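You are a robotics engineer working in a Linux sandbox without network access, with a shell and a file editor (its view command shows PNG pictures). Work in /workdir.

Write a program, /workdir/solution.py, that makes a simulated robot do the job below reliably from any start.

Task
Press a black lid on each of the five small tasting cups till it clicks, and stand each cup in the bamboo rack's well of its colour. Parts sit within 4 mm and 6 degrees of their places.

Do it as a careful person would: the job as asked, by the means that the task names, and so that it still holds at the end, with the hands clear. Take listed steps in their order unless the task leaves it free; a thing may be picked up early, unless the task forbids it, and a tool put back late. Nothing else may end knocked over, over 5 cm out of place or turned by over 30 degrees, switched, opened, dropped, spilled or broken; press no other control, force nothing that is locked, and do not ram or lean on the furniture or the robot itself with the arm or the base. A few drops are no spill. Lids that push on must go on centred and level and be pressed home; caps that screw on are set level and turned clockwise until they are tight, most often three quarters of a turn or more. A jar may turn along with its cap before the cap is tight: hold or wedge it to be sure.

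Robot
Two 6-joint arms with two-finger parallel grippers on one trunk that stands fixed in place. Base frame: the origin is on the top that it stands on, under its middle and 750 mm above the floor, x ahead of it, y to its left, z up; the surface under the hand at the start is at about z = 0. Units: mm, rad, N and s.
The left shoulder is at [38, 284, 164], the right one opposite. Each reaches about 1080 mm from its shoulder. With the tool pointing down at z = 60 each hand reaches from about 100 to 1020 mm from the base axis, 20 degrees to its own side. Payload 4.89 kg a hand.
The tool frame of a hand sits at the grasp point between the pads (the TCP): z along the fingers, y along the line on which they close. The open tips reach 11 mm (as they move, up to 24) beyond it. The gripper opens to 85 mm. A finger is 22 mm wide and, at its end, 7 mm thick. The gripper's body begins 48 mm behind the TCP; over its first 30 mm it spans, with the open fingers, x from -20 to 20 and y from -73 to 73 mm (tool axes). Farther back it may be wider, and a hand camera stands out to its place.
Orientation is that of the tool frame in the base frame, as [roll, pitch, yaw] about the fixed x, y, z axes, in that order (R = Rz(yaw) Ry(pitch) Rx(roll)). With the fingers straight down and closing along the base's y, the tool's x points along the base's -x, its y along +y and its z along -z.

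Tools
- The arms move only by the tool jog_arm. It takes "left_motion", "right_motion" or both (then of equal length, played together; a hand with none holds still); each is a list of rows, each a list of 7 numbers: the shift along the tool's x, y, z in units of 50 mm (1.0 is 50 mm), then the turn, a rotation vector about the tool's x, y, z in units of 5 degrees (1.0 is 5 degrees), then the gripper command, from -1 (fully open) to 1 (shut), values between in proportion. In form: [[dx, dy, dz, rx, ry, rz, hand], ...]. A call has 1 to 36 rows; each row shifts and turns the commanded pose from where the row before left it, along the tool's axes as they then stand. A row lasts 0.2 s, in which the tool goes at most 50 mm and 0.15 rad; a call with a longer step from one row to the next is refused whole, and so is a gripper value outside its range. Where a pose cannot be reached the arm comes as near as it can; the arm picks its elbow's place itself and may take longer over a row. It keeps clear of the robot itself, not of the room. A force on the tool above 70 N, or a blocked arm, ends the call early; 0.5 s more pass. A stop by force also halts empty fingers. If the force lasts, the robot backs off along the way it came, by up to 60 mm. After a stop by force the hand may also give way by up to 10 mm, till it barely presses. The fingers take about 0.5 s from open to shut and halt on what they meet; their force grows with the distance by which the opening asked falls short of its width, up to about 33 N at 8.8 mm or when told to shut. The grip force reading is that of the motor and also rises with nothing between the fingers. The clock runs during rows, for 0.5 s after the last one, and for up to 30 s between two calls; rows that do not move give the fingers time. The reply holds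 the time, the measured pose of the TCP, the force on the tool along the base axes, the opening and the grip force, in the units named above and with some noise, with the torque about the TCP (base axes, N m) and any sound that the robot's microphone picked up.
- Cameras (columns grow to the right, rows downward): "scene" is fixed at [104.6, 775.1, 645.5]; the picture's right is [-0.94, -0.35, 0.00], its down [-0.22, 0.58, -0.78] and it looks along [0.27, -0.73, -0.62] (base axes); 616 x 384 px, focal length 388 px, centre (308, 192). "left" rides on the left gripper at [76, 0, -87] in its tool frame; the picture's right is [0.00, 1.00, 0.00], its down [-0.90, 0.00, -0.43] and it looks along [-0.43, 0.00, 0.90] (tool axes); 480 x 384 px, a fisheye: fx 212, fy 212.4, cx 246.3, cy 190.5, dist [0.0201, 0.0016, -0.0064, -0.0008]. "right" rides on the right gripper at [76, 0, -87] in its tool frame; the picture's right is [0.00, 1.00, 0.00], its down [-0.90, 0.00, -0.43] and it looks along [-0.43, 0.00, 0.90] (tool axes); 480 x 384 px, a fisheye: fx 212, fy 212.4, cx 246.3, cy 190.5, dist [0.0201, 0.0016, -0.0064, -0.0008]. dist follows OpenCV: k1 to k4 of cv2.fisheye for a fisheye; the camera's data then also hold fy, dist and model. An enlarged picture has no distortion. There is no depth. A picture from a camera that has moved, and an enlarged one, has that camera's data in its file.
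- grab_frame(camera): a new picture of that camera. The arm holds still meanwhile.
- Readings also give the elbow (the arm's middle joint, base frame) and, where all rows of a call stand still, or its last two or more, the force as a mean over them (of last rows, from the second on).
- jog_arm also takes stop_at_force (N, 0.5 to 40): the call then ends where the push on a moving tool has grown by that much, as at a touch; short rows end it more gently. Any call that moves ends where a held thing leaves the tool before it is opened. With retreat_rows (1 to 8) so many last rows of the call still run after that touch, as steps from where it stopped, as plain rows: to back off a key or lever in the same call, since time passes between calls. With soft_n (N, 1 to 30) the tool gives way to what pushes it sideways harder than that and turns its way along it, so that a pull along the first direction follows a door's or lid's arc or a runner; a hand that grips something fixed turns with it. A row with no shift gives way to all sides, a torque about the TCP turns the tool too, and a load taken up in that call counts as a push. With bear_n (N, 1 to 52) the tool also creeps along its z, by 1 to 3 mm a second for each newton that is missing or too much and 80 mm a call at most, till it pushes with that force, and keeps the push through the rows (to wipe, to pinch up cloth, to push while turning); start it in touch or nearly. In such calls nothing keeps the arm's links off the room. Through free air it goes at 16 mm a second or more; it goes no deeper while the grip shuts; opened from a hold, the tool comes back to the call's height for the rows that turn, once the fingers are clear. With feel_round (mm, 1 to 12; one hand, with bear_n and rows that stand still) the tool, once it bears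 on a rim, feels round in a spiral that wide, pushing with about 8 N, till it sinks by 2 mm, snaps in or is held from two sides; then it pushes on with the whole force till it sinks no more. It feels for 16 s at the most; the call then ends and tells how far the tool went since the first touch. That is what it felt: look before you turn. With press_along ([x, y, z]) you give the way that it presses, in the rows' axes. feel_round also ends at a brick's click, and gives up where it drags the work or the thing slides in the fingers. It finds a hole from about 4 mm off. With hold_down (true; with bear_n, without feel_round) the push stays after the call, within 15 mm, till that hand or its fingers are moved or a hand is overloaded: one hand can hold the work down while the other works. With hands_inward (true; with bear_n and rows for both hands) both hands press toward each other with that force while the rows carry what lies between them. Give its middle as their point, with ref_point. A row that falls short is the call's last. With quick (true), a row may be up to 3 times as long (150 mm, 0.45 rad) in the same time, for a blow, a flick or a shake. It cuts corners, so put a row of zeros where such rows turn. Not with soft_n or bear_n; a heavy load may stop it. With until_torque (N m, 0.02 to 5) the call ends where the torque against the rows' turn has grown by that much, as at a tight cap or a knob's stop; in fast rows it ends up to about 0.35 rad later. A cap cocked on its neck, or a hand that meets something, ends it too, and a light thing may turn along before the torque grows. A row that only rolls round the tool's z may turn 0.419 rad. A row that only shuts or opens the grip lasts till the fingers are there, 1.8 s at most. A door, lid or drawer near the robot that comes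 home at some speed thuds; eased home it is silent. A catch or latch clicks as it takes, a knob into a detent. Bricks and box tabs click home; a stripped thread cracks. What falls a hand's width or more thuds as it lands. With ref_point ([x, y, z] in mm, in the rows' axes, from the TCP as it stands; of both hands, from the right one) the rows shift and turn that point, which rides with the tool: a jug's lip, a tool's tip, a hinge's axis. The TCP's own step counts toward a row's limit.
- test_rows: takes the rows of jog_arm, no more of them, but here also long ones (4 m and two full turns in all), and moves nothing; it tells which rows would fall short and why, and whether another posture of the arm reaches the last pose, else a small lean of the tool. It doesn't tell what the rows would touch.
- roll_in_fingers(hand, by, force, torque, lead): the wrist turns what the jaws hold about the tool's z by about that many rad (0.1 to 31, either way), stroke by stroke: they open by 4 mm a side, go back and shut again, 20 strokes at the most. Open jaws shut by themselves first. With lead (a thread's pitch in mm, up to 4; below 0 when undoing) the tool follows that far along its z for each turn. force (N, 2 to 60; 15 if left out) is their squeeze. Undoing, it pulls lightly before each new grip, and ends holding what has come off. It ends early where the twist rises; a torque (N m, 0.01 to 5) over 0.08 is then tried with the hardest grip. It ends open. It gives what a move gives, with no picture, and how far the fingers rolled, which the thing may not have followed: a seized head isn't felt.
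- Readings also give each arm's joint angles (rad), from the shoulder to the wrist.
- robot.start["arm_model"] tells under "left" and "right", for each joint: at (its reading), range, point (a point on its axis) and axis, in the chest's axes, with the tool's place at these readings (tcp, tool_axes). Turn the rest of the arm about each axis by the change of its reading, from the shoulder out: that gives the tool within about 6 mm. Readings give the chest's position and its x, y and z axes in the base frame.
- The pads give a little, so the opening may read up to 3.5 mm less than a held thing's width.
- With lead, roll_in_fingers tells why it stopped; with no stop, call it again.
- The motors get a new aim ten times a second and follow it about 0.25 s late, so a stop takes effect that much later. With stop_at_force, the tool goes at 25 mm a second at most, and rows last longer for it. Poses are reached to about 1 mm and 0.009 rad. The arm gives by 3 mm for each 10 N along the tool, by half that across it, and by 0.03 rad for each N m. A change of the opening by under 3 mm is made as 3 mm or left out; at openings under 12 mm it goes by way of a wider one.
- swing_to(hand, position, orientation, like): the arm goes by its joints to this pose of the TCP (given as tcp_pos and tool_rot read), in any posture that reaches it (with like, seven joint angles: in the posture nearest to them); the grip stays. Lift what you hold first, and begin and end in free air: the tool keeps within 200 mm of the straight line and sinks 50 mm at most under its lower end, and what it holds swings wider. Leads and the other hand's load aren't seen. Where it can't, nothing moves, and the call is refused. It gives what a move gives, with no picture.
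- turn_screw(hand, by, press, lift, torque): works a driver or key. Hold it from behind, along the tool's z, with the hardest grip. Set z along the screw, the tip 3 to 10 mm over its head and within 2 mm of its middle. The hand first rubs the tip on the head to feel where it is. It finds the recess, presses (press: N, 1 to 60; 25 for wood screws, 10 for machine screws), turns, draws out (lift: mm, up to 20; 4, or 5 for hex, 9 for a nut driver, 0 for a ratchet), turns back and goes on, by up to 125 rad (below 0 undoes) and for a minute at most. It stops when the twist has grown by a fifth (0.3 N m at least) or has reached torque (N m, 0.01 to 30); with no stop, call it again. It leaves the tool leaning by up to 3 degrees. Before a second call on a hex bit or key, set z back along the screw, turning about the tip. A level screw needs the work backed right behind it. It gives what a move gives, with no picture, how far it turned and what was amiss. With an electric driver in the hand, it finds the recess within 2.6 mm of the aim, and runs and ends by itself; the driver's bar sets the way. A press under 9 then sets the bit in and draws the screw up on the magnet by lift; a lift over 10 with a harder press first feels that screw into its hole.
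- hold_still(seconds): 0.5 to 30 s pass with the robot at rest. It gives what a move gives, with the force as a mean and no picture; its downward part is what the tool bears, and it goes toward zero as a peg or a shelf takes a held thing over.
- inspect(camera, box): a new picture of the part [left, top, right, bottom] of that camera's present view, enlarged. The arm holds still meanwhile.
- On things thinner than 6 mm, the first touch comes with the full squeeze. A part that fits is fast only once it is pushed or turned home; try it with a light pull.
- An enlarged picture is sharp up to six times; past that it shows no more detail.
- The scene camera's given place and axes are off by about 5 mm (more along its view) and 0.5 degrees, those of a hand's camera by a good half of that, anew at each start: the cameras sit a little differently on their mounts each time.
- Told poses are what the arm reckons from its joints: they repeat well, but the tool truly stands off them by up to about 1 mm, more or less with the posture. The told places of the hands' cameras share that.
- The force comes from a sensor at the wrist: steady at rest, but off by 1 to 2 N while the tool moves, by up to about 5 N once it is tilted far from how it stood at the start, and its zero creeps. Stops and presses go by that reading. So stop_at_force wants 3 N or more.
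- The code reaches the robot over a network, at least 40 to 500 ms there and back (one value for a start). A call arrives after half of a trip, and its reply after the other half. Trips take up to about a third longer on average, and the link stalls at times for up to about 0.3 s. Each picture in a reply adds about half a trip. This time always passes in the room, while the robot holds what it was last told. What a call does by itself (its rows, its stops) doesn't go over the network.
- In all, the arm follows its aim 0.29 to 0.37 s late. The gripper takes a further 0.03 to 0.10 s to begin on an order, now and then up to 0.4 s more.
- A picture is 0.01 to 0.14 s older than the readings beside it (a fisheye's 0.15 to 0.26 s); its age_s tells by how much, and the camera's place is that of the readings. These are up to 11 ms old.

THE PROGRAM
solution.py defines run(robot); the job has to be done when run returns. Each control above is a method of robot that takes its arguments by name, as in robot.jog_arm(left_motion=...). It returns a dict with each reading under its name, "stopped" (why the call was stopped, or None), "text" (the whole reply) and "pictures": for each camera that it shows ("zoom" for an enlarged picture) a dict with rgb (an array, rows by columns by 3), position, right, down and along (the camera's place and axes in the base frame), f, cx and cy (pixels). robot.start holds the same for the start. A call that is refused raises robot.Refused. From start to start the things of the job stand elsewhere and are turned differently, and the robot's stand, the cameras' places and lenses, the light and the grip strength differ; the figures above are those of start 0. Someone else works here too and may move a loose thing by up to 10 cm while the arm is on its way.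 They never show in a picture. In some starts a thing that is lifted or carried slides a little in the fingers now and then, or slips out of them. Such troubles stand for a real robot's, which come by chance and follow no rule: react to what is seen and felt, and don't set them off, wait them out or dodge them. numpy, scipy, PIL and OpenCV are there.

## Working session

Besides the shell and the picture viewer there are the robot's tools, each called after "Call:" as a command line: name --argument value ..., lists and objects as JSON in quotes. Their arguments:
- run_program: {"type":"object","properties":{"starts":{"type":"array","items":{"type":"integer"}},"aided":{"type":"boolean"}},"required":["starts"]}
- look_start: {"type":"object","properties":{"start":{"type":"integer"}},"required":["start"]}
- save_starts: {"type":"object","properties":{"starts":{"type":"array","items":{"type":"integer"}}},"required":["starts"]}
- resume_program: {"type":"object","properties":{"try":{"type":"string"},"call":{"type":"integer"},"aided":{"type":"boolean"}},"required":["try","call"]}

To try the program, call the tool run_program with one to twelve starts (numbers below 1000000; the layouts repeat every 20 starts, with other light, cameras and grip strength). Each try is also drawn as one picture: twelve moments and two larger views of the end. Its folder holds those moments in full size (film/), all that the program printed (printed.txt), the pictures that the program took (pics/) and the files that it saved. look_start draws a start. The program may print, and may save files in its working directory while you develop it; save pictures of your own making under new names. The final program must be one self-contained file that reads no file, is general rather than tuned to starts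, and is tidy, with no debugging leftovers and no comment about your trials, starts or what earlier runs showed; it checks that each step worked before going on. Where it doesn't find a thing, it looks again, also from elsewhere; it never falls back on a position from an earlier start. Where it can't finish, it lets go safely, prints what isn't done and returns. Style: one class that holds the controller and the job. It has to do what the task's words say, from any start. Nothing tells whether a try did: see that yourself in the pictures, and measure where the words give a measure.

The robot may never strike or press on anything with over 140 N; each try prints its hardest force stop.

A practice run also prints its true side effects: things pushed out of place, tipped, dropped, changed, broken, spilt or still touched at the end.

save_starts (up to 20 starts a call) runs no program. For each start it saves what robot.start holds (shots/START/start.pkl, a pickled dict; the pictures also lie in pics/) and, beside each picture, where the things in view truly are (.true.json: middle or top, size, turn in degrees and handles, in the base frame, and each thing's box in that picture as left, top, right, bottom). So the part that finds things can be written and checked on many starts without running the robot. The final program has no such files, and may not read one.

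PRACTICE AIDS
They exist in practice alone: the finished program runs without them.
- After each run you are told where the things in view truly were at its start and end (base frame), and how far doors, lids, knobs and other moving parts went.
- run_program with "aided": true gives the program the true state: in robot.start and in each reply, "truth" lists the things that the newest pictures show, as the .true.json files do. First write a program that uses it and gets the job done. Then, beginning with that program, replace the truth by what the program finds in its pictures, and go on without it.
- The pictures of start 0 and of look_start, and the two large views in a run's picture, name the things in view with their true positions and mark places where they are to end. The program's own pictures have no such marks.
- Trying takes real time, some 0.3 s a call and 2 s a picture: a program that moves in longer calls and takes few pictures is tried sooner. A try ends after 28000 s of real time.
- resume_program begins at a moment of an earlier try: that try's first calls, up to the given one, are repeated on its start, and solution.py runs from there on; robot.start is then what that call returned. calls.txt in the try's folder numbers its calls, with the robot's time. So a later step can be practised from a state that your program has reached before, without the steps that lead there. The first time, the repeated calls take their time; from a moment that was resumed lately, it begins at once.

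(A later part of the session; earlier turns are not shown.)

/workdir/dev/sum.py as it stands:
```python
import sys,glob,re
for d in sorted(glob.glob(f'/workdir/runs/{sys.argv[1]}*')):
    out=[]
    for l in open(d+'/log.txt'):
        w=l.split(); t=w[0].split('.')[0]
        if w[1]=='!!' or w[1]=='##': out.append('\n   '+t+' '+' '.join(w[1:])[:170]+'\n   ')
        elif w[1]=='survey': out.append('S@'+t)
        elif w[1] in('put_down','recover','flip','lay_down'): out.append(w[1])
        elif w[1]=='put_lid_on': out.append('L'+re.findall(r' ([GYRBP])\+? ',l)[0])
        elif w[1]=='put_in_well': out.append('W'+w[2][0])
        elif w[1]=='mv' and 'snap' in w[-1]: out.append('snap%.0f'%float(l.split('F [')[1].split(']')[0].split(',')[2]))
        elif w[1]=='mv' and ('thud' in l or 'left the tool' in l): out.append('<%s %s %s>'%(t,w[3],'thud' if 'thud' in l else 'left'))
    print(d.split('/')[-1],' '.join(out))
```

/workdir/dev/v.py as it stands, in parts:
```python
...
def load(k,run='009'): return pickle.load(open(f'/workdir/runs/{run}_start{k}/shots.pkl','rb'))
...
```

Call:
run_program --starts '[0,2,11,14]' --aided true

```text
start 0: the program ran to its end; ended at 796 s after 541 calls; force stops 0; side effects: none; picture: runs/014_start0/film.png
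truly, at the start (base frame, mm): green tasting cup middle [235.0, -179.0, 44.0], turned 112.0 degrees; yellow tasting cup middle [523.0, -240.0, 32.0], turned 89.0 degrees; red tasting cup middle [272.0, 266.0, 44.0], turned -172.0 degrees; blue tasting cup middle [180.0, 217.0, 44.0], turned -84.0 degrees; purple tasting cup middle [289.0, 31.0, 44.0], turned -109.0 degrees; small sip lid middle [358.0, 294.0, 20.0], turned -90.0 degrees; small sip lid middle [426.0, 329.0, 20.0], turned -145.0 degrees; small sip lid middle [248.0, -290.0, 20.0], turned 177.0 degrees; small sip lid middle [361.0, -318.0, 20.0], turned 133.0 degrees; small sip lid middle [206.0, 379.0, 20.0], turned -121.0 degrees; cup lid middle [745.0, -265.0, 153.0], turned 31.0 degrees; sip flap middle [760.0, -288.0, 162.0], turned to 0.0 degrees (shut 0.0, open 184.0); sip flap middle [802.0, -110.0, 162.0], turned to 0.0 degrees (shut 0.0, open 184.0); cup lid middle [798.0, -82.0, 153.0], turned 7.0 degrees; paper cup middle [745.0, -265.0, 75.0], turned 31.0 degrees; tasting flight leaflet middle [622.0, 32.0, 133.0], turned -92.0 degrees
truly, at the end (base frame, mm): green tasting cup middle [417.0, 176.0, 50.0], turned 37.0 degrees; yellow tasting cup middle [416.0, 100.0, 50.0], turned 120.0 degrees; red tasting cup middle [418.0, 23.0, 50.0], turned -100.0 degrees; blue tasting cup middle [417.0, -52.0, 50.0], turned 24.0 degrees; purple tasting cup middle [416.0, -128.0, 50.0], turned -169.0 degrees; small sip lid middle [418.0, 23.0, 84.0], turned 0.0 degrees; small sip lid middle [416.0, -128.0, 84.0], turned 152.0 degrees; small sip lid middle [417.0, 176.0, 84.0], turned 57.0 degrees; small sip lid middle [416.0, 100.0, 84.0], turned -168.0 degrees; small sip lid middle [417.0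, -52.0, 84.0], turned 15.0 degrees; cup lid middle [763.0, 394.0, 153.0], turned 15.0 degrees; sip flap middle [771.0, 368.0, 162.0], turned to 0.0 degrees (shut 0.0, open 184.0); sip flap middle [760.0, -288.0, 162.0], turned to 0.0 degrees (shut 0.0, open 184.0); cup lid middle [745.0, -265.0, 153.0], turned 31.0 degrees; water jug middle [515.0, -610.0, 95.0], turned -90.0 degrees; paper cup middle [763.0, 394.0, 75.0], turned 15.0 degrees
truly, parts that move: sip flap turns from 0 (shut) to 184 (open) degrees: 0 at the start, 0 to 0 on the way, 0 at the end; sip flap turns from 0 (shut) to 184 (open) degrees: 0 at the start, 0 to 0 on the way, 0 at the end; sip flap turns from 0 (shut) to 184 (open) degrees: 0 at the start, 0 to 0 on the way, 0 at the end; sip flap turns from 0 (shut) to 184 (open) degrees: 0 at the start, 0 to 0 on the way, 0 at the end; sip flap turns from 0 (shut) to 184 (open) degrees: 0 at the start, 0 to 0 on the way, 0 at the end; sip flap turns from 0 (shut) to 184 (open) degrees: 0 at the start, 0 to 0 on the way, 0 at the end
Looking again: the arm was stopped on its way
All five cups are lidded and in their wells.
['153s:None/stopped in row 3 (right hand):', '233s:None/stopped in row 3 (left hand): ', '390s:None/stopped in row 11 (left hand):', '390s:pick']

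start 2: the program ran to its end; ended at 763 s after 549 calls; force stops 0; side effects: none; picture: runs/014_start2/film.png
truly, at the start (base frame, mm): green tasting cup middle [324.0, 12.0, 44.0], turned -138.0 degrees; yellow tasting cup middle [244.0, 189.0, 44.0], turned -41.0 degrees; red tasting cup middle [244.0, 270.0, 44.0], turned 82.0 degrees; blue tasting cup middle [178.0, 3.0, 22.0], turned 118.0 degrees; purple tasting cup middle [229.0, 87.0, 44.0], turned 14.0 degrees; small sip lid middle [408.0, 294.0, 20.0], turned -90.0 degrees; small sip lid middle [529.0, 340.0, 20.0], turned -95.0 degrees; small sip lid middle [376.0, -324.0, 20.0], turned -121.0 degrees; small sip lid middle [499.0, -278.0, 20.0], turned -46.0 degrees; small sip lid middle [256.0, 364.0, 20.0], turned -16.0 degrees; cup lid middle [806.0, -291.0, 153.0], turned -12.0 degrees; tasting flight leaflet middle [664.0, 4.0, 133.0], turned -89.0 degrees; sip flap middle [801.0, -318.0, 162.0], turned to 0.0 degrees (shut 0.0, open 184.0); cup lid middle [849.0, -76.0, 153.0], turned -5.0 degrees; paper cup middle [806.0, -291.0, 75.0], turned -12.0 degrees; sip flap middle [828.0, 30.0, 162.0], turned to 0.0 degrees (shut 0.0, open 184.0)
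truly, at the end (base frame, mm): green tasting cup middle [467.0, 177.0, 50.0], turned -138.0 degrees; yellow tasting cup middle [467.0, 101.0, 50.0], turned 5.0 degrees; red tasting cup middle [468.0, 24.0, 50.0], turned 123.0 degrees; blue tasting cup middle [467.0, -52.0, 50.0], turned 14.0 degrees; purple tasting cup middle [467.0, -128.0, 50.0], turned -61.0 degrees; small sip lid middle [468.0, 24.0, 84.0], turned -135.0 degrees; small sip lid middle [467.0, -128.0, 84.0], turned -168.0 degrees; small sip lid middle [467.0, -52.0, 84.0], turned -121.0 degrees; small sip lid middle [467.0, 177.0, 84.0], turned -31.0 degrees; small sip lid middle [467.0, 101.0, 84.0], turned 29.0 degrees; water jug middle [565.0, -610.0, 95.0], turned -90.0 degrees; sip flap middle [801.0, -318.0, 162.0], turned to 0.0 degrees (shut 0.0, open 184.0); cup lid middle [805.0, 298.0, 153.0], turned -12.0 degrees; sip flap middle [799.0, 270.0, 162.0], turned to 0.0 degrees (shut 0.0, open 184.0); cup lid middle [806.0, -291.0, 153.0], turned -12.0 degrees; sip flap middle [846.0, 408.0, 162.0], turned to 0.0 degrees (shut 0.0, open 184.0)
truly, parts that move: sip flap turns from 0 (shut) to 184 (open) degrees: 0 at the start, 0 to 0 on the way, 0 at the end; sip flap turns from 0 (shut) to 184 (open) degrees: 0 at the start, 0 to 0 on the way, 0 at the end; sip flap turns from 0 (shut) to 184 (open) degrees: 0 at the start, 0 to 0 on the way, 0 at the end; sip flap turns from 0 (shut) to 184 (open) degrees: 0 at the start, 0 to 0 on the way, 0 at the end; sip flap turns from 0 (shut) to 184 (open) degrees: 0 at the start, 0 to 0 on the way, 0 at the end; sip flap turns from 0 (shut) to 184 (open) degrees: 0 at the start, 0 to 0 on the way, 0 at the end; sip flap turns from 0 (shut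) to 184 (open) degrees: 0 at the start, 0 to 0 on the way, 0 at the end
Looking again: there is no room to put a thing down
Looking again: the arm was stopped over the place
All five cups are lidded and in their wells.
['162s:None/stopped in row 3 (left hand): ', '165s:put_down', '185s:look_in_hand', '521s:None/stopped in row 7 (left hand): ', '521s:lower', '521s:look_in_hand']

start 11: the program ran to its end; ended at 455 s after 272 calls; force stops 0; side effects: none; picture: runs/014_start11/film.png
truly, at the start (base frame, mm): green tasting cup middle [319.0, 54.0, 44.0], turned 135.0 degrees; yellow tasting cup middle [273.0, -202.0, 44.0], turned 114.0 degrees; red tasting cup middle [259.0, -94.0, 44.0], turned 171.0 degrees; blue tasting cup middle [180.0, 26.0, 22.0], turned 83.0 degrees; purple tasting cup middle [244.0, 140.0, 44.0], turned 160.0 degrees; small sip lid middle [408.0, 244.0, 20.0], turned -90.0 degrees; small sip lid middle [529.0, 267.0, 20.0], turned -171.0 degrees; small sip lid middle [356.0, -299.0, 20.0], turned -110.0 degrees; small sip lid middle [488.0, -296.0, 20.0], turned 60.0 degrees; small sip lid middle [246.0, 221.0, 20.0], turned -168.0 degrees; cup lid middle [810.0, 213.0, 153.0], turned 30.0 degrees; sip flap middle [824.0, 189.0, 162.0], turned to 0.0 degrees (shut 0.0, open 184.0); sip flap middle [819.0, 393.0, 162.0], turned to 0.0 degrees (shut 0.0, open 184.0); paper cup middle [810.0, 213.0, 75.0], turned 30.0 degrees; cup lid middle [829.0, 419.0, 153.0], turned -19.0 degrees; sip flap middle [849.0, -160.0, 162.0], turned to 0.0 degrees (shut 0.0, open 184.0)
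truly, at the end (base frame, mm): green tasting cup middle [319.0, 54.0, 44.0], turned 135.0 degrees; yellow tasting cup middle [273.0, -202.0, 44.0], turned 114.0 degrees; red tasting cup middle [259.0, -94.0, 44.0], turned 171.0 degrees; blue tasting cup middle [178.0, 24.0, 22.0], turned 86.0 degrees; purple tasting cup middle [244.0, 140.0, 44.0], turned 160.0 degrees; small sip lid middle [408.0, 244.0, 20.0], turned -90.0 degrees; small sip lid middle [529.0, 267.0, 20.0], turned -171.0 degrees; small sip lid middle [356.0, -299.0, 20.0], turned -110.0 degrees; small sip lid middle [488.0, -296.0, 20.0], turned 60.0 degrees; small sip lid middle [246.0, 221.0, 20.0], turned -168.0 degrees; sip flap middle [819.0, 393.0, 162.0], turned to 0.0 degrees (shut 0.0, open 184.0); cup lid middle [829.0, 419.0, 153.0], turned -19.0 degrees; water jug middle [565.0, -660.0, 95.0], turned -90.0 degrees; sip flap middle [853.0, -386.0, 162.0], turned to 0.0 degrees (shut 0.0, open 184.0); cup lid middle [852.0, -358.0, 153.0], turned 2.0 degrees; cup lid middle [810.0, 213.0, 153.0], turned 30.0 degrees
truly, parts that move: sip flap turns from 0 (shut) to 184 (open) degrees: 0 at the start, 0 to 0 on the way, 0 at the end; sip flap turns from 0 (shut) to 184 (open) degrees: 0 at the start, 0 to 0 on the way, 0 at the end; sip flap turns from 0 (shut) to 184 (open) degrees: 0 at the start, 0 to 0 on the way, 0 at the end; sip flap turns from 0 (shut) to 184 (open) degrees: 0 at the start, 0 to 0 on the way, 0 at the end; sip flap turns from 0 (shut) to 184 (open) degrees: 0 at the start, 0 to 0 on the way, 0 at the end; sip flap turns from 0 (shut) to 184 (open) degrees: 0 at the start, 0 to 0 on the way, 0 at the end
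Looking again: there is no room to put a thing down
Looking again: there is no room to put a thing down
Looking again: there is no room to put a thing down
Not done: the cup for well 1 from the left has no lid pressed on; the cup for well 2 from the left has no lid pressed on; the cup for well 3 from the left has no lid pressed on; the cup for well 4 from the left was not found; the cup for well 5 from the left has no lid pressed on
['165s:put_down', '165s:put_down', '303s:put_down', '303s:put_down', '439s:put_down', '439s:put_down']

start 14: the program ran to its end; ended at 475 s after 282 calls; force stops 0; side effects: none; picture: runs/014_start14/film.png
truly, at the start (base frame, mm): green tasting cup middle [325.0, -51.0, 44.0], turned 147.0 degrees; yellow tasting cup middle [256.0, -203.0, 44.0], turned 67.0 degrees; red tasting cup middle [285.0, 164.0, 44.0], turned -86.0 degrees; blue tasting cup middle [299.0, 97.0, 44.0], turned 86.0 degrees; purple tasting cup middle [182.0, 54.0, 22.0], turned -96.0 degrees; small sip lid middle [408.0, 244.0, 20.0], turned -90.0 degrees; small sip lid middle [527.0, 316.0, 20.0], turned -24.0 degrees; small sip lid middle [225.0, -45.0, 20.0], turned -104.0 degrees; small sip lid middle [515.0, -322.0, 20.0], turned 156.0 degrees; small sip lid middle [274.0, 261.0, 20.0], turned -33.0 degrees; sip flap middle [778.0, -343.0, 162.0], turned to 0.0 degrees (shut 0.0, open 184.0); cup lid middle [793.0, -320.0, 153.0], turned -34.0 degrees; paper cup middle [793.0, -320.0, 75.0], turned -34.0 degrees; tasting flight leaflet middle [670.0, -15.0, 133.0], turned -89.0 degrees; sip flap middle [797.0, 365.0, 162.0], turned to 0.0 degrees (shut 0.0, open 184.0); cup lid middle [843.0, 201.0, 153.0], turned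 10.0 degrees
truly, at the end (base frame, mm): green tasting cup middle [325.0, -51.0, 44.0], turned 147.0 degrees; yellow tasting cup middle [256.0, -203.0, 44.0], turned 67.0 degrees; red tasting cup middle [285.0, 164.0, 44.0], turned -86.0 degrees; blue tasting cup middle [299.0, 97.0, 44.0], turned 86.0 degrees; purple tasting cup middle [181.0, 51.0, 22.0], turned -94.0 degrees; small sip lid middle [408.0, 244.0, 20.0], turned -90.0 degrees; small sip lid middle [527.0, 316.0, 20.0], turned -24.0 degrees; small sip lid middle [225.0, -45.0, 20.0], turned -104.0 degrees; small sip lid middle [515.0, -322.0, 20.0], turned 156.0 degrees; small sip lid middle [274.0, 261.0, 20.0], turned -33.0 degrees; sip flap middle [778.0, -343.0, 162.0], turned to 0.0 degrees (shut 0.0, open 184.0); sip flap middle [797.0, 365.0, 162.0], turned to 0.0 degrees (shut 0.0, open 184.0); cup lid middle [793.0, -320.0, 153.0], turned -34.0 degrees; cup lid middle [812.0, 389.0, 153.0], turned -32.0 degrees; water jug middle [565.0, -660.0, 95.0], turned -90.0 degrees; paper cup middle [793.0, -320.0, 75.0], turned -34.0 degrees
truly, parts that move: sip flap turns from 0 (shut) to 184 (open) degrees: 0 at the start, 0 to 0 on the way, 0 at the end; sip flap turns from 0 (shut) to 184 (open) degrees: 0 at the start, 0 to 0 on the way, 0 at the end; sip flap turns from 0 (shut) to 184 (open) degrees: 0 at the start, 0 to 0 on the way, 0 at the end; sip flap turns from 0 (shut) to 184 (open) degrees: 0 at the start, 0 to 0 on the way, 0 at the end
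Looking again: there is no room to put a thing down
Looking again: there is no room to put a thing down
Looking again: there is no room to put a thing down
Not done: the cup for well 1 from the left has no lid pressed on; the cup for well 2 from the left has no lid pressed on; the cup for well 3 from the left has no lid pressed on; the cup for well 4 from the left has no lid pressed on; the cup for well 5 from the left was not found
['171s:put_down', '171s:put_down', '323s:put_down', '323s:put_down', '459s:put_down', '459s:put_down']
```

```bash
cd /workdir; python3 dev/sum.py 014
```

```text
014_start0 S@8 <153 grip left> put_down put_down <232 grip left> put_down LR snap20 LG snap22 LY snap15 LB 
   389 !! pick the arm was stopped on its way pic 83 []
    recover S@396 LB snap17 LP snap15 WG WY WR WB WP S@734
014_start11 S@7 put_down 
   164 !! put_down there is no room to put a thing down pic 41 []
    recover put_down 
   164 !! put_down there is no room to put a thing down pic 42 []
    S@180 put_down 
   303 !! put_down there is no room to put a thing down pic 76 []
    recover put_down 
   303 !! put_down there is no room to put a thing down pic 77 []
    S@319 put_down 
   439 !! put_down there is no room to put a thing down pic 111 []
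    recover put_down 
   439 !! put_down there is no room to put a thing down pic 112 []
   
014_start14 S@7 put_down 
   171 !! put_down there is no room to put a thing down pic 45 []
    recover put_down 
   171 !! put_down there is no room to put a thing down pic 46 []
    S@189 put_down 
   322 !! put_down there is no room to put a thing down pic 85 []
    recover put_down 
   322 !! put_down there is no room to put a thing down pic 86 []
    S@338 put_down 
   459 !! put_down there is no room to put a thing down pic 120 []
    recover put_down 
   459 !! put_down there is no room to put a thing down pic 121 []
   
014_start2 S@7 put_down <161 grip left> put_down 
   165 !! put_down there is no room to put a thing down pic 46 []
    recover put_down 
   185 !! look_in_hand the held thing is not to be made out pic 50 ['B [261.5 -60.5 34.4] ax[ -2.6 -23.2] q0.42', 'B [251.7 -62.8 27.9] ax[ 0.1 -22.3] q0.32', 'B [257.5 -79.2 28
    S@197 put_down LR snap14 LY snap12 LB snap10 LG snap19 LP <521 f left> 
   521 !! lower the arm was stopped over the place pic 125 []
    recover 
   521 !! look_in_hand a thing has left the fingers pic 125 []
    S@531 snap13 WG WY WR WB WP
```

```bash
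cd /workdir && L(){ awk -v a=$2 -v b=$3 '$1>=a && $1<=b' runs/$1/log.txt | cut -c1-210; }; echo S0; L 014_start0 375 396; echo S2; L 014_start2 140 197 | grep -v examine; L 014_start2 505 531; grep 'examine.* [GYRBP]+' runs/014_start2/log.txt | head -5| cut -c1-200; echo S11; L 014_start11 140 170| grep -v examine; grep -h -B1 -A1 'stopped in row 11' runs/014_start0/calls.txt | cut -c1-400 | head
```

```text
S0
 376.1      mv r press [288.5, -96.0, 110.2] F [-0.1, -0.8, 1.1] op 0.0 ask 0.0 23.3 stopped in row 7 (right hand): the force on the tool changed 
 377.5      mv r press [289.1, -95.7, 109.8] F [-0.4, -0.7, 6.6] op 0.0 ask 0.0 22.8  
 378.9      mv r press [289.6, -95.3, 109.6] F [-0.7, -1.0, 9.8] op 0.0 ask 0.0 22.9  
 380.3      mv r press [289.4, -94.9, 108.3] F [-0.4, -1.1, 15.4] op 0.0 ask 0.0 22.4  snap
 382.5      mv r press [288.5, -96.3, 163.0] F [-0.2, -0.6, -1.0] op 0.0 ask 0.0 23.2  
 382.5    look p83 Y+ [289.3 -95.6  12.4] ax[0.1 0. ] q0.89 err[-0.7  0.4  0.4] t0 [89] 
 382.5 put_lid_on lid [206.2 378.6  12.2] ax[-0.2 -0.8] q0.60 B [207.8 135.1  12. ] ax[-0.2  0. ] q0.90
 382.5 pick lid [206.2 378.6  12.2] ax[-0.2 -0.8] q0.60
 386.4    choose left (array([207. , 378.4,  35.8]), array([-15.,  18.]), 'room 58.0')
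 389.5      mv l pick [234.7, 380.0, 160.6] F [0.3, 0.5, 0.4] op 72.3 ask 72.0 0.0 stopped in row 11 (left hand): the arm was blocked (arm near 
 389.5 !! pick the arm was stopped on its way pic 83 []
 389.5 recover
 391.1      mv l grip [235.5, 380.1, 160.7] F [-0.2, 0.4, -0.2] op 80.3 ask 80.3 0.1  
 396.0 survey
S2
 140.0 lower left [346.8 164.9  12. ] 15.0 4.0
 142.1    look_in_hand p42 R [348.  165.1  19.6] ax[-0.6  0.1] q0.72 err[ 0.6  0.1 -0.4] t0 [72] R [-0.7 -0.7 69.4] ax[   1.    0. -100.] q0.72
 148.4      mv l lower [346.6, 166.0, 80.1] F [-0.2, -0.4, -1.1] op 48.4 ask 47.5 1.7 stopped in row 7 (left hand): the force on the tool changed  
 148.4    look_in_hand p43 R [347.  165.7  12.8] ax[-0.4  0.1] q0.69 err[ 0.8 -0.2 -2.2] t0 [69] R [-1.  -0.1 67.3] ax[   2.   -0. -100.] q0.69
 150.1      mv l grip [346.6, 166.0, 80.1] F [-0.3, -0.4, -0.9] op 61.2 ask 60.4 0.0  
 151.9    look p44 R [345.8 165.4  12.4] ax[-0.3  0. ] q0.89 err[-0.4 -0.6  0.4] t0 [89] 
 151.9 pick B [209.7   5.8  16.6] ax[-99.  -8.  14.] q0.58
 151.9    choose left (array([179.3,   3.2,  32.5]), array([5., 6.]), 'room 5.8')
 154.5    look p45 B [209.5   6.1  16.9] ax[-99.  -9.  14.] q0.59 err[-0.   0.1 -0.5] t83 [59] 
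 156.7    look p46 B [209.3   6.1  17.6] ax[-99.  -9.  14.] q0.61 err[-0.3  0.1  0. ] t83 [61] 
 160.0      mv l f [179.3, 3.5, 33.6] F [-0.5, -0.2, -0.7] op 58.0 ask 59.0 0.0  
 161.8      mv l grip [179.3, 3.5, 33.1] F [-0.2, -0.4, -0.3] op 41.6 ask 40.5 4.4 stopped in row 3 (left hand): the held thing left the tool;  
 163.1      mv l grip [179.1, 3.6, 32.9] F [-0.1, -0.4, -0.1] op 41.6 ask 40.5 3.9  
 165.0 put_down left
 165.0    choose left None
 165.0 !! put_down there is no room to put a thing down pic 46 []
 165.0 recover
 165.0    look_in_hand p47 B [207.4   6.   37.2] ax[-93.  -8.  37.] q0.66 err[-0.2 -0.5  3.1] t84 [56 51 45 58 49 44 47 66] B [-30.3   0.2  16.9] ax[ 96.  -0. -27.] q0.66
 165.0 put_down left
 165.0    choose left (array([256.8, -83.1,  45.8]), array([-90.,  74.]), 'room 29.6')
 172.6 lower left [257.  -75.2  12. ] 15.0 4.0
 174.7    look_in_hand p48 B [258.  -76.1  18.6] ax[-0.3  0.5] q0.59 err[ 0.9 -3.8  0.6] t16 [43 47 34 40 40 43 39 59] B [-31.2   1.   16.4] ax[ 96.  -0. -27.] q0.59
 180.6      mv l lower [255.8, -82.9, 49.4] F [1.5, 2.5, -2.9] op 41.6 ask 40.5 3.1 stopped in row 5 (left hand): the force on the tool changed  
 180.6    look_in_hand p49 B [256.5 -79.8  17.8] ax[ 0.9 14.5] q0.67 err[ 1.1  0.3 -1.3] t14 [36 50 29 37 44 23 30 67] B [-29.7   0.7  11.2] ax[100.   2.  -1.] q0.67
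 185.3 !! look_in_hand the held thing is not to be made out pic 50 ['B [261.5 -60.5  34.4] ax[ -2.6 -23.2] q0.42', 'B [251.7 -62.8  27.9] ax[  0.1 -22.3] q0.32', 'B [257.5 -79.2  28.1] ax[0.4 3.2] q0.00']
 187.5      mv l grip [256.0, -88.2, 58.0] F [0.3, 3.6, 22.6] op 54.0 ask 53.6 0.0  
 191.1      mv l grip [255.5, -91.1, 131.1] F [2.5, 1.6, -3.1] op 61.9 ask 62.0 0.1  
 506.7    look p122 lid [529.1 339.7  12.3] ax[-0.3  0.3] q0.86 err[ 0.1 -0.2 -0.2] t0 [86] 
 509.0    look p123 lid [528.8 339.9  12.1] ax[-0.1  0.2] q0.84 err[-0.2 -0.  -0.4] t0 [84] 
 511.5      mv l f [528.5, 340.0, 33.7] F [0.3, -0.5, -0.2] op 72.4 ask 72.0 0.1  
 513.2      mv l grip [528.4, 340.0, 33.7] F [0.3, -0.1, -0.2] op 57.2 ask 53.5 18.0  
 515.2    choose left (array([255.5,  83.7,  93.9]), array([-15.,   0.]), 'room 29.0')
 519.0    look_in_hand p124 lid [308.  70. 117.] ax[-0.8  0.5] q0.77 err[-0.1  0.1 -0.5] t0 [77] lid [-0.4  0.1 21.6] ax[   2.    0. -100.] q0.77
 519.0    look p125 P [256.3  84.1  12. ] ax[-0.3 -0.1] q0.82 err[ 0.1  0.  -0. ] t0 [82] 
 519.0 lower left [256.3  84.1  72. ] 75.9579247543057 2.2
 521.2      mv l f [255.9, 83.7, 102.6] F [0.0, -0.4, -0.7] op 53.3 ask 53.5 0.0 stopped in row 7 (left hand): the held thing left the tool;  
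 521.2 !! lower the arm was stopped over the place pic 125 []
 521.2 recover
 521.2 !! look_in_hand a thing has left the fingers pic 125 []
 522.7      mv l grip [256.1, 83.7, 102.5] F [0.2, -0.4, -0.6] op 65.2 ask 65.3 0.1  
 525.8      mv l grip [256.2, 83.7, 138.9] F [0.0, -0.1, -1.0] op 73.3 ask 73.2 0.0  
 562.9    examine p139 G+ [325.2  12.1  12.8] ax[-0.1  0.4] q0.64 err[ 0.2 -0.6  0.8] t0 [16 19 15 23 14 17  9 11] 
 569.2    examine p141 Y+ [245.7 188.5  12.3] ax[-0.2  0. ] q0.80 err[ 0.6 -0.5  0.3] t0 [23 22 19 14 31 36 15 17] 
 574.6    examine p143 R+ [347.4 164.3  12.4] ax[-0.   0.1] q0.72 err[ 0.4 -0.7  0.4] t0 [13 14 10  9 18 25 22 20] 
 590.6    examine p147 B+ [256.  -78.4  12. ] ax[-0.4  0.1] q0.57 err[-1.2  0.7  0. ] t0 [27 26 20 25 22 25 15 16] 
 602.8    examine p149 P+ [256.4  82.6  13.2] ax[0.3 0.4] q0.73 err[ 0.6 -1.1  1.2] t0 [19 23 20 24 20 20 14 15] 
S11
 149.6 pick B [211.3  25.9  17.2] ax[-99.  -1.  14.] q0.62
 149.6    choose left (array([182. ,  25.7,  33. ]), array([ 0., 12.]), 'room 20.9')
 154.0    look p40 B [211.6  26.   17. ] ax[-99.  -1.  15.] q0.83 err[-0.1 -0.3 -0.3] t83 [83] 
 156.3    look p41 B [211.3  25.5  17.1] ax[-99.  -1.  15.] q0.86 err[-0.4 -0.8 -0.2] t83 [86] 
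 161.1      mv l f [181.7, 25.2, 32.4] F [0.9, -0.2, -0.2] op 59.1 ask 59.0 0.1  
 162.7      mv l grip [181.7, 25.2, 32.8] F [0.9, 0.0, 1.6] op 42.4 ask 40.5 5.0  
 164.7 put_down left
 164.7    choose left None
 164.7 !! put_down there is no room to put a thing down pic 41 []
 164.7 recover
 164.7    look_in_hand p42 B [211.3  25.9  43.1] ax[-100.   -2.    6.] q0.65 err[-0.7  0.2 -0.9] t84 [44 37 30 47 37 40 42 65] B [-32.    0.4   6.9] ax[99. -2. 15.] q0.65
 164.7 put_down left
 164.7    choose left None
 164.7 !! put_down there is no room to put a thing down pic 42 []
 168.7      mv l recover [181.9, 25.4, 32.3] F [0.9, -0.5, -0.7] op 42.1 ask 40.5 3.8 stopped in row 8 (left hand): the force on the tool changed  
```

```bash
cd /workdir && grep -h 'arm was blocked' runs/014_start0/calls.txt | cut -c1-300; grep -c . runs/014_start0/calls.txt; sed -n 5,8p runs/014_start0/calls.txt | cut -c1-300; cd dev && python3 rv.py 014_start2 [46,47,48,49] 2 560 0
```

```text
541
5 10.2 s jog_arm
6 10.4 s inspect
7 10.6 s inspect
8 13.2 s jog_arm
```

View /workdir/pics/a.png

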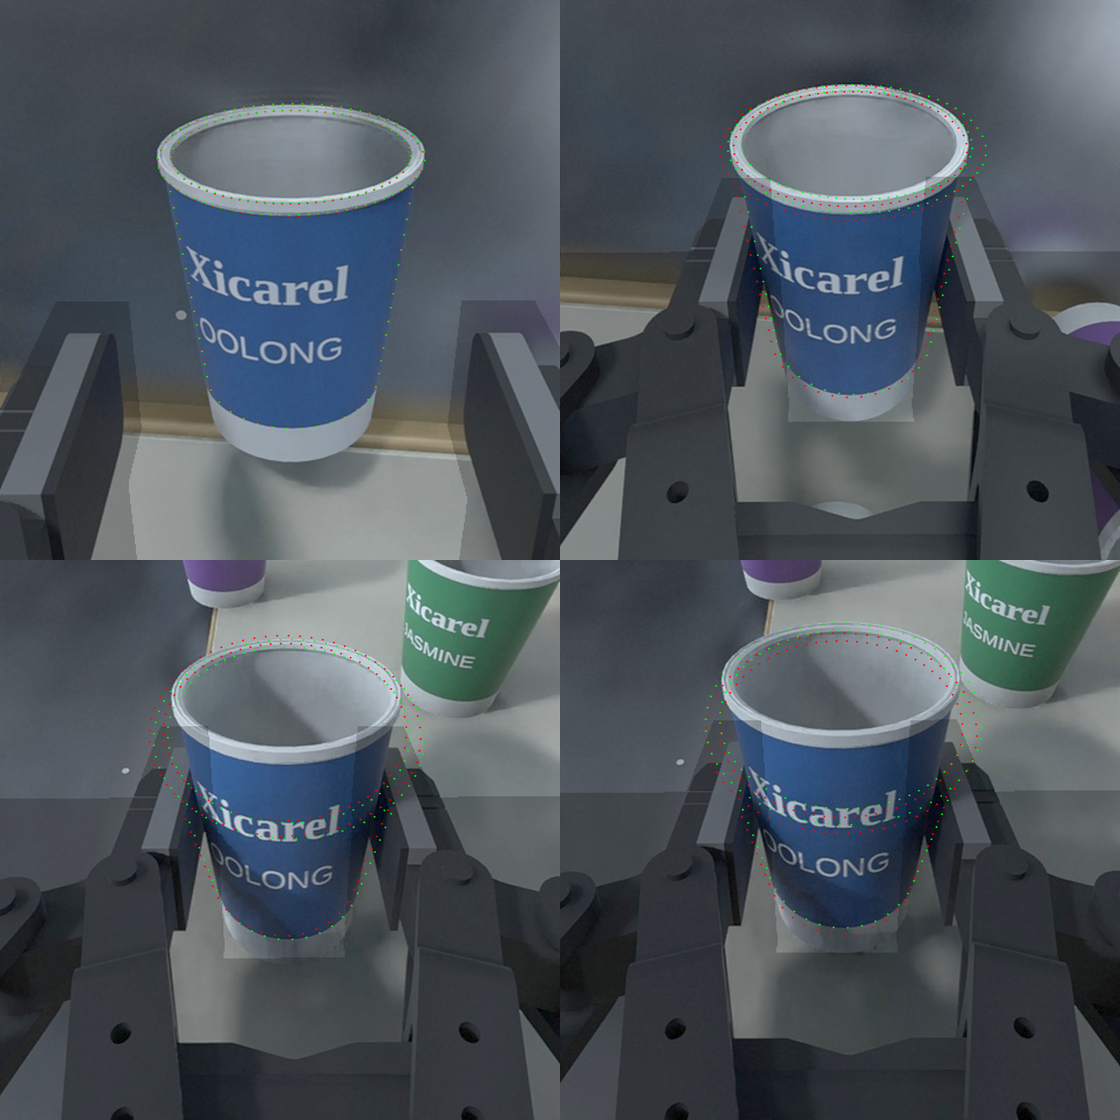

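```bash
cd /workdir && L(){ awk -v a=$2 -v b=$3 '$1>=a && $1<=b' runs/$1/log.txt | cut -c1-190; }; L 014_start0 470 540 | grep -v examine | head -24; grep -h examine runs/014_*/log.txt | grep -v None | awk '{print $4, $0}' | sed -E 's/^([^ ]+) .* q([01]\.[0-9]+) err.*/\1 \2/' | sort | awk '{a[$1]=a[$1]" "$2} END{for(k in a) print k, substr(a[k],1,100)}'; grep -h 'examine.*None' runs/014_*/log.txt | cut -c1-90 | awk '{m=0; for(i=5;i<=NF;i++){x=$i; gsub(/[^0-9]/,"",x); if(x+0>m)m=x+0}; printf "%d ",m}'
```

```text
 485.0 put_lid_on lid [206.2 379.1  12. ] ax[-0.3 -1. ] q0.59 B [207.9 134.8  11.9] ax[-0.4  0. ] q0.67
 485.0 pick lid [206.2 379.1  12. ] ax[-0.3 -1. ] q0.59
 485.0    choose left (array([208.2, 378.5,  36.2]), array([-15.,  24.]), 'room 53.6')
 487.7    look p114 lid [206.9 379.2  11.7] ax[-0.4 -0.7] q0.72 err[ 0.8  0.1 -0.8] t0 [72] 
 490.2    look p115 lid [207.1 379.1  11.5] ax[-0.4 -0.5] q0.75 err[ 1.   0.1 -1. ] t0 [75] 
 494.1      mv l f [208.8, 378.5, 36.2] F [0.1, 0.8, 0.2] op 72.3 ask 72.0 0.1  
 495.7      mv l grip [208.9, 378.6, 36.3] F [0.4, 0.8, 0.1] op 57.3 ask 53.5 18.6  
 497.7    choose left (array([209.9, 135.4,  96.7]), array([15., 24.]), 'room 33.7')
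 500.9    look_in_hand p116 lid [256.2 147.3 117. ] ax[ 1.4 -0.7] q0.65 err[ 1.4  0.2 -0.5] t0 [35 37 31 39 34 35 33 64] lid [-8.2  0.  24.1] ax[ 39.  -2. -92.] q0.65
 500.9    look p117 B [207.5 134.7  11.8] ax[-0.3  0. ] q0.78 err[ 0.4 -0.3 -0.2] t0 [78] 
 500.9 lower left [207.5 134.7  71.8] 75.7691115525255 2.2
 505.0    look_in_hand p118 lid [207.4 134.3  80.2] ax[ 0.2 -0.7] q0.75 err[ 1.4  0.2 -0.3] t1 [75] lid [-8.1 -0.3 24.3] ax[ 39.  -1. -92.] q0.75
 509.0      mv l lower [209.5, 135.6, 96.2] F [-0.4, 0.8, 1.1] op 57.3 ask 53.5 18.7 stopped in row 8 (left hand): the force on the tool changed  
 509.0    look_in_hand p119 lid [207.7 135.   71.1] ax[0.3 0.1] q0.69 err[ 0.7  0.  -0.4] t0 [69] lid [-8.2 -0.  23.8] ax[ 39.  -0. -92.] q0.69
 510.8      mv l grip [209.5, 135.6, 96.2] F [-0.6, 0.7, 0.4] op 69.4 ask 69.3 0.0  
 512.7 press B+ [207.5 134.7  11.8] ax[-0.3  0. ] q0.78 left
 512.7    choose left (array([207.5, 134.7, 109.1]), array([15., -0.]), 'room 52.6')
 514.8      mv l press [207.7, 134.5, 155.1] F [0.4, 1.1, 0.2] op 0.0 ask 0.0 27.2  
 514.8    look p120 B+ [207.3 134.8  13.3] ax[0.  0.1] q0.87 err[ 0.3 -0.2  1.3] t0 [87] 
 517.9      mv l press [207.8, 134.3, 118.4] F [0.3, 1.0, 0.8] op 0.0 ask 0.0 25.8  
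 519.4      mv l press [207.2, 135.4, 119.4] F [0.1, 1.1, 0.5] op 0.0 ask 0.0 26.3  
 521.5      mv l press [207.2, 135.1, 110.6] F [0.4, 1.0, 1.2] op 0.0 ask 0.0 22.9 stopped in row 7 (left hand): the force on the tool changed  
 523.1      mv l press [207.4, 134.9, 110.5] F [0.1, 1.5, 5.3] op 0.0 ask 0.0 23.1  
 524.5      mv l press [208.3, 134.6, 110.3] F [-0.9, 2.9, 13.9] op 0.0 ask 0.0 22.6  
B  0.58 0.62 0.65 0.65 0.65 0.67 0.70 0.73 0.74 0.82
Y+  0.66 0.66 0.80
P  0.56 0.57 0.64 0.74 0.75 0.81 0.82 0.82 0.82 0.86
lid  0.55 0.59 0.59 0.60 0.60 0.61 0.65 0.65 0.66 0.66 0.66 0.67 0.68 0.68 0.68 0.69 0.69 0.69 0.69 0.69
R  0.64 0.66 0.67 0.68 0.70 0.70 0.72 0.74 0.81
B+  0.57 0.67
P+  0.67 0.73
G  0.60 0.77 0.77 0.78 0.80 0.82 0.85 0.85 0.85
R+  0.69 0.72 0.72
G+  0.64 0.64 0.72
Y  0.71 0.71 0.71 0.76 0.80 0.84 0.84 0.85 0.86
23 24 14 20 12 12 12 
```

```bash
cd /workdir && python3 - <<'EOF'
import json,glob,collections
R=collections.defaultdict(list)
for f in glob.glob('shots/*/pics/*.true.json'):
    d=json.load(open(f)); d=d if isinstance(d,list) else d.get('things',d)
    for t in d:
        if 'centre' in t: R[t['name']].append((*t['centre'],*(t.get('size') or [0,0,0])[:3]))
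import numpy as np
for k,v in R.items():
    v=np.unique(np.array(v,float),axis=0)
    if 'tasting cup' in k or 'sip lid' in k: continue
    near=v[np.argsort(np.maximum(v[:,0]-650,np.abs(v[:,1])-450))[:3]]
    print(k,len(v),near.astype(int).tolist())
EOF
```

```text
sip flap 42 [[760, -288, 162, 0, 0, 0], [773, -307, 162, 0, 0, 0], [778, -343, 162, 0, 0, 0]]
cup lid 46 [[745, -265, 153, 96, 96, 17], [774, -279, 153, 96, 96, 17], [780, 273, 153, 96, 96, 17]]
tasting flight leaflet 15 [[612, 6, 133, 420, 193, 265], [622, 32, 133, 420, 193, 265], [660, -40, 133, 420, 193, 265]]
paper cup 10 [[745, -265, 75, 89, 87, 150], [788, 408, 75, 89, 87, 150], [793, -320, 75, 89, 87, 150]]
bamboo tasting rack 2 [[458, -26, 25, 390, 86, 26], [458, 24, 25, 390, 86, 26]]
cream work board 1 [[388, -26, 6, 780, 330, 12]]
```

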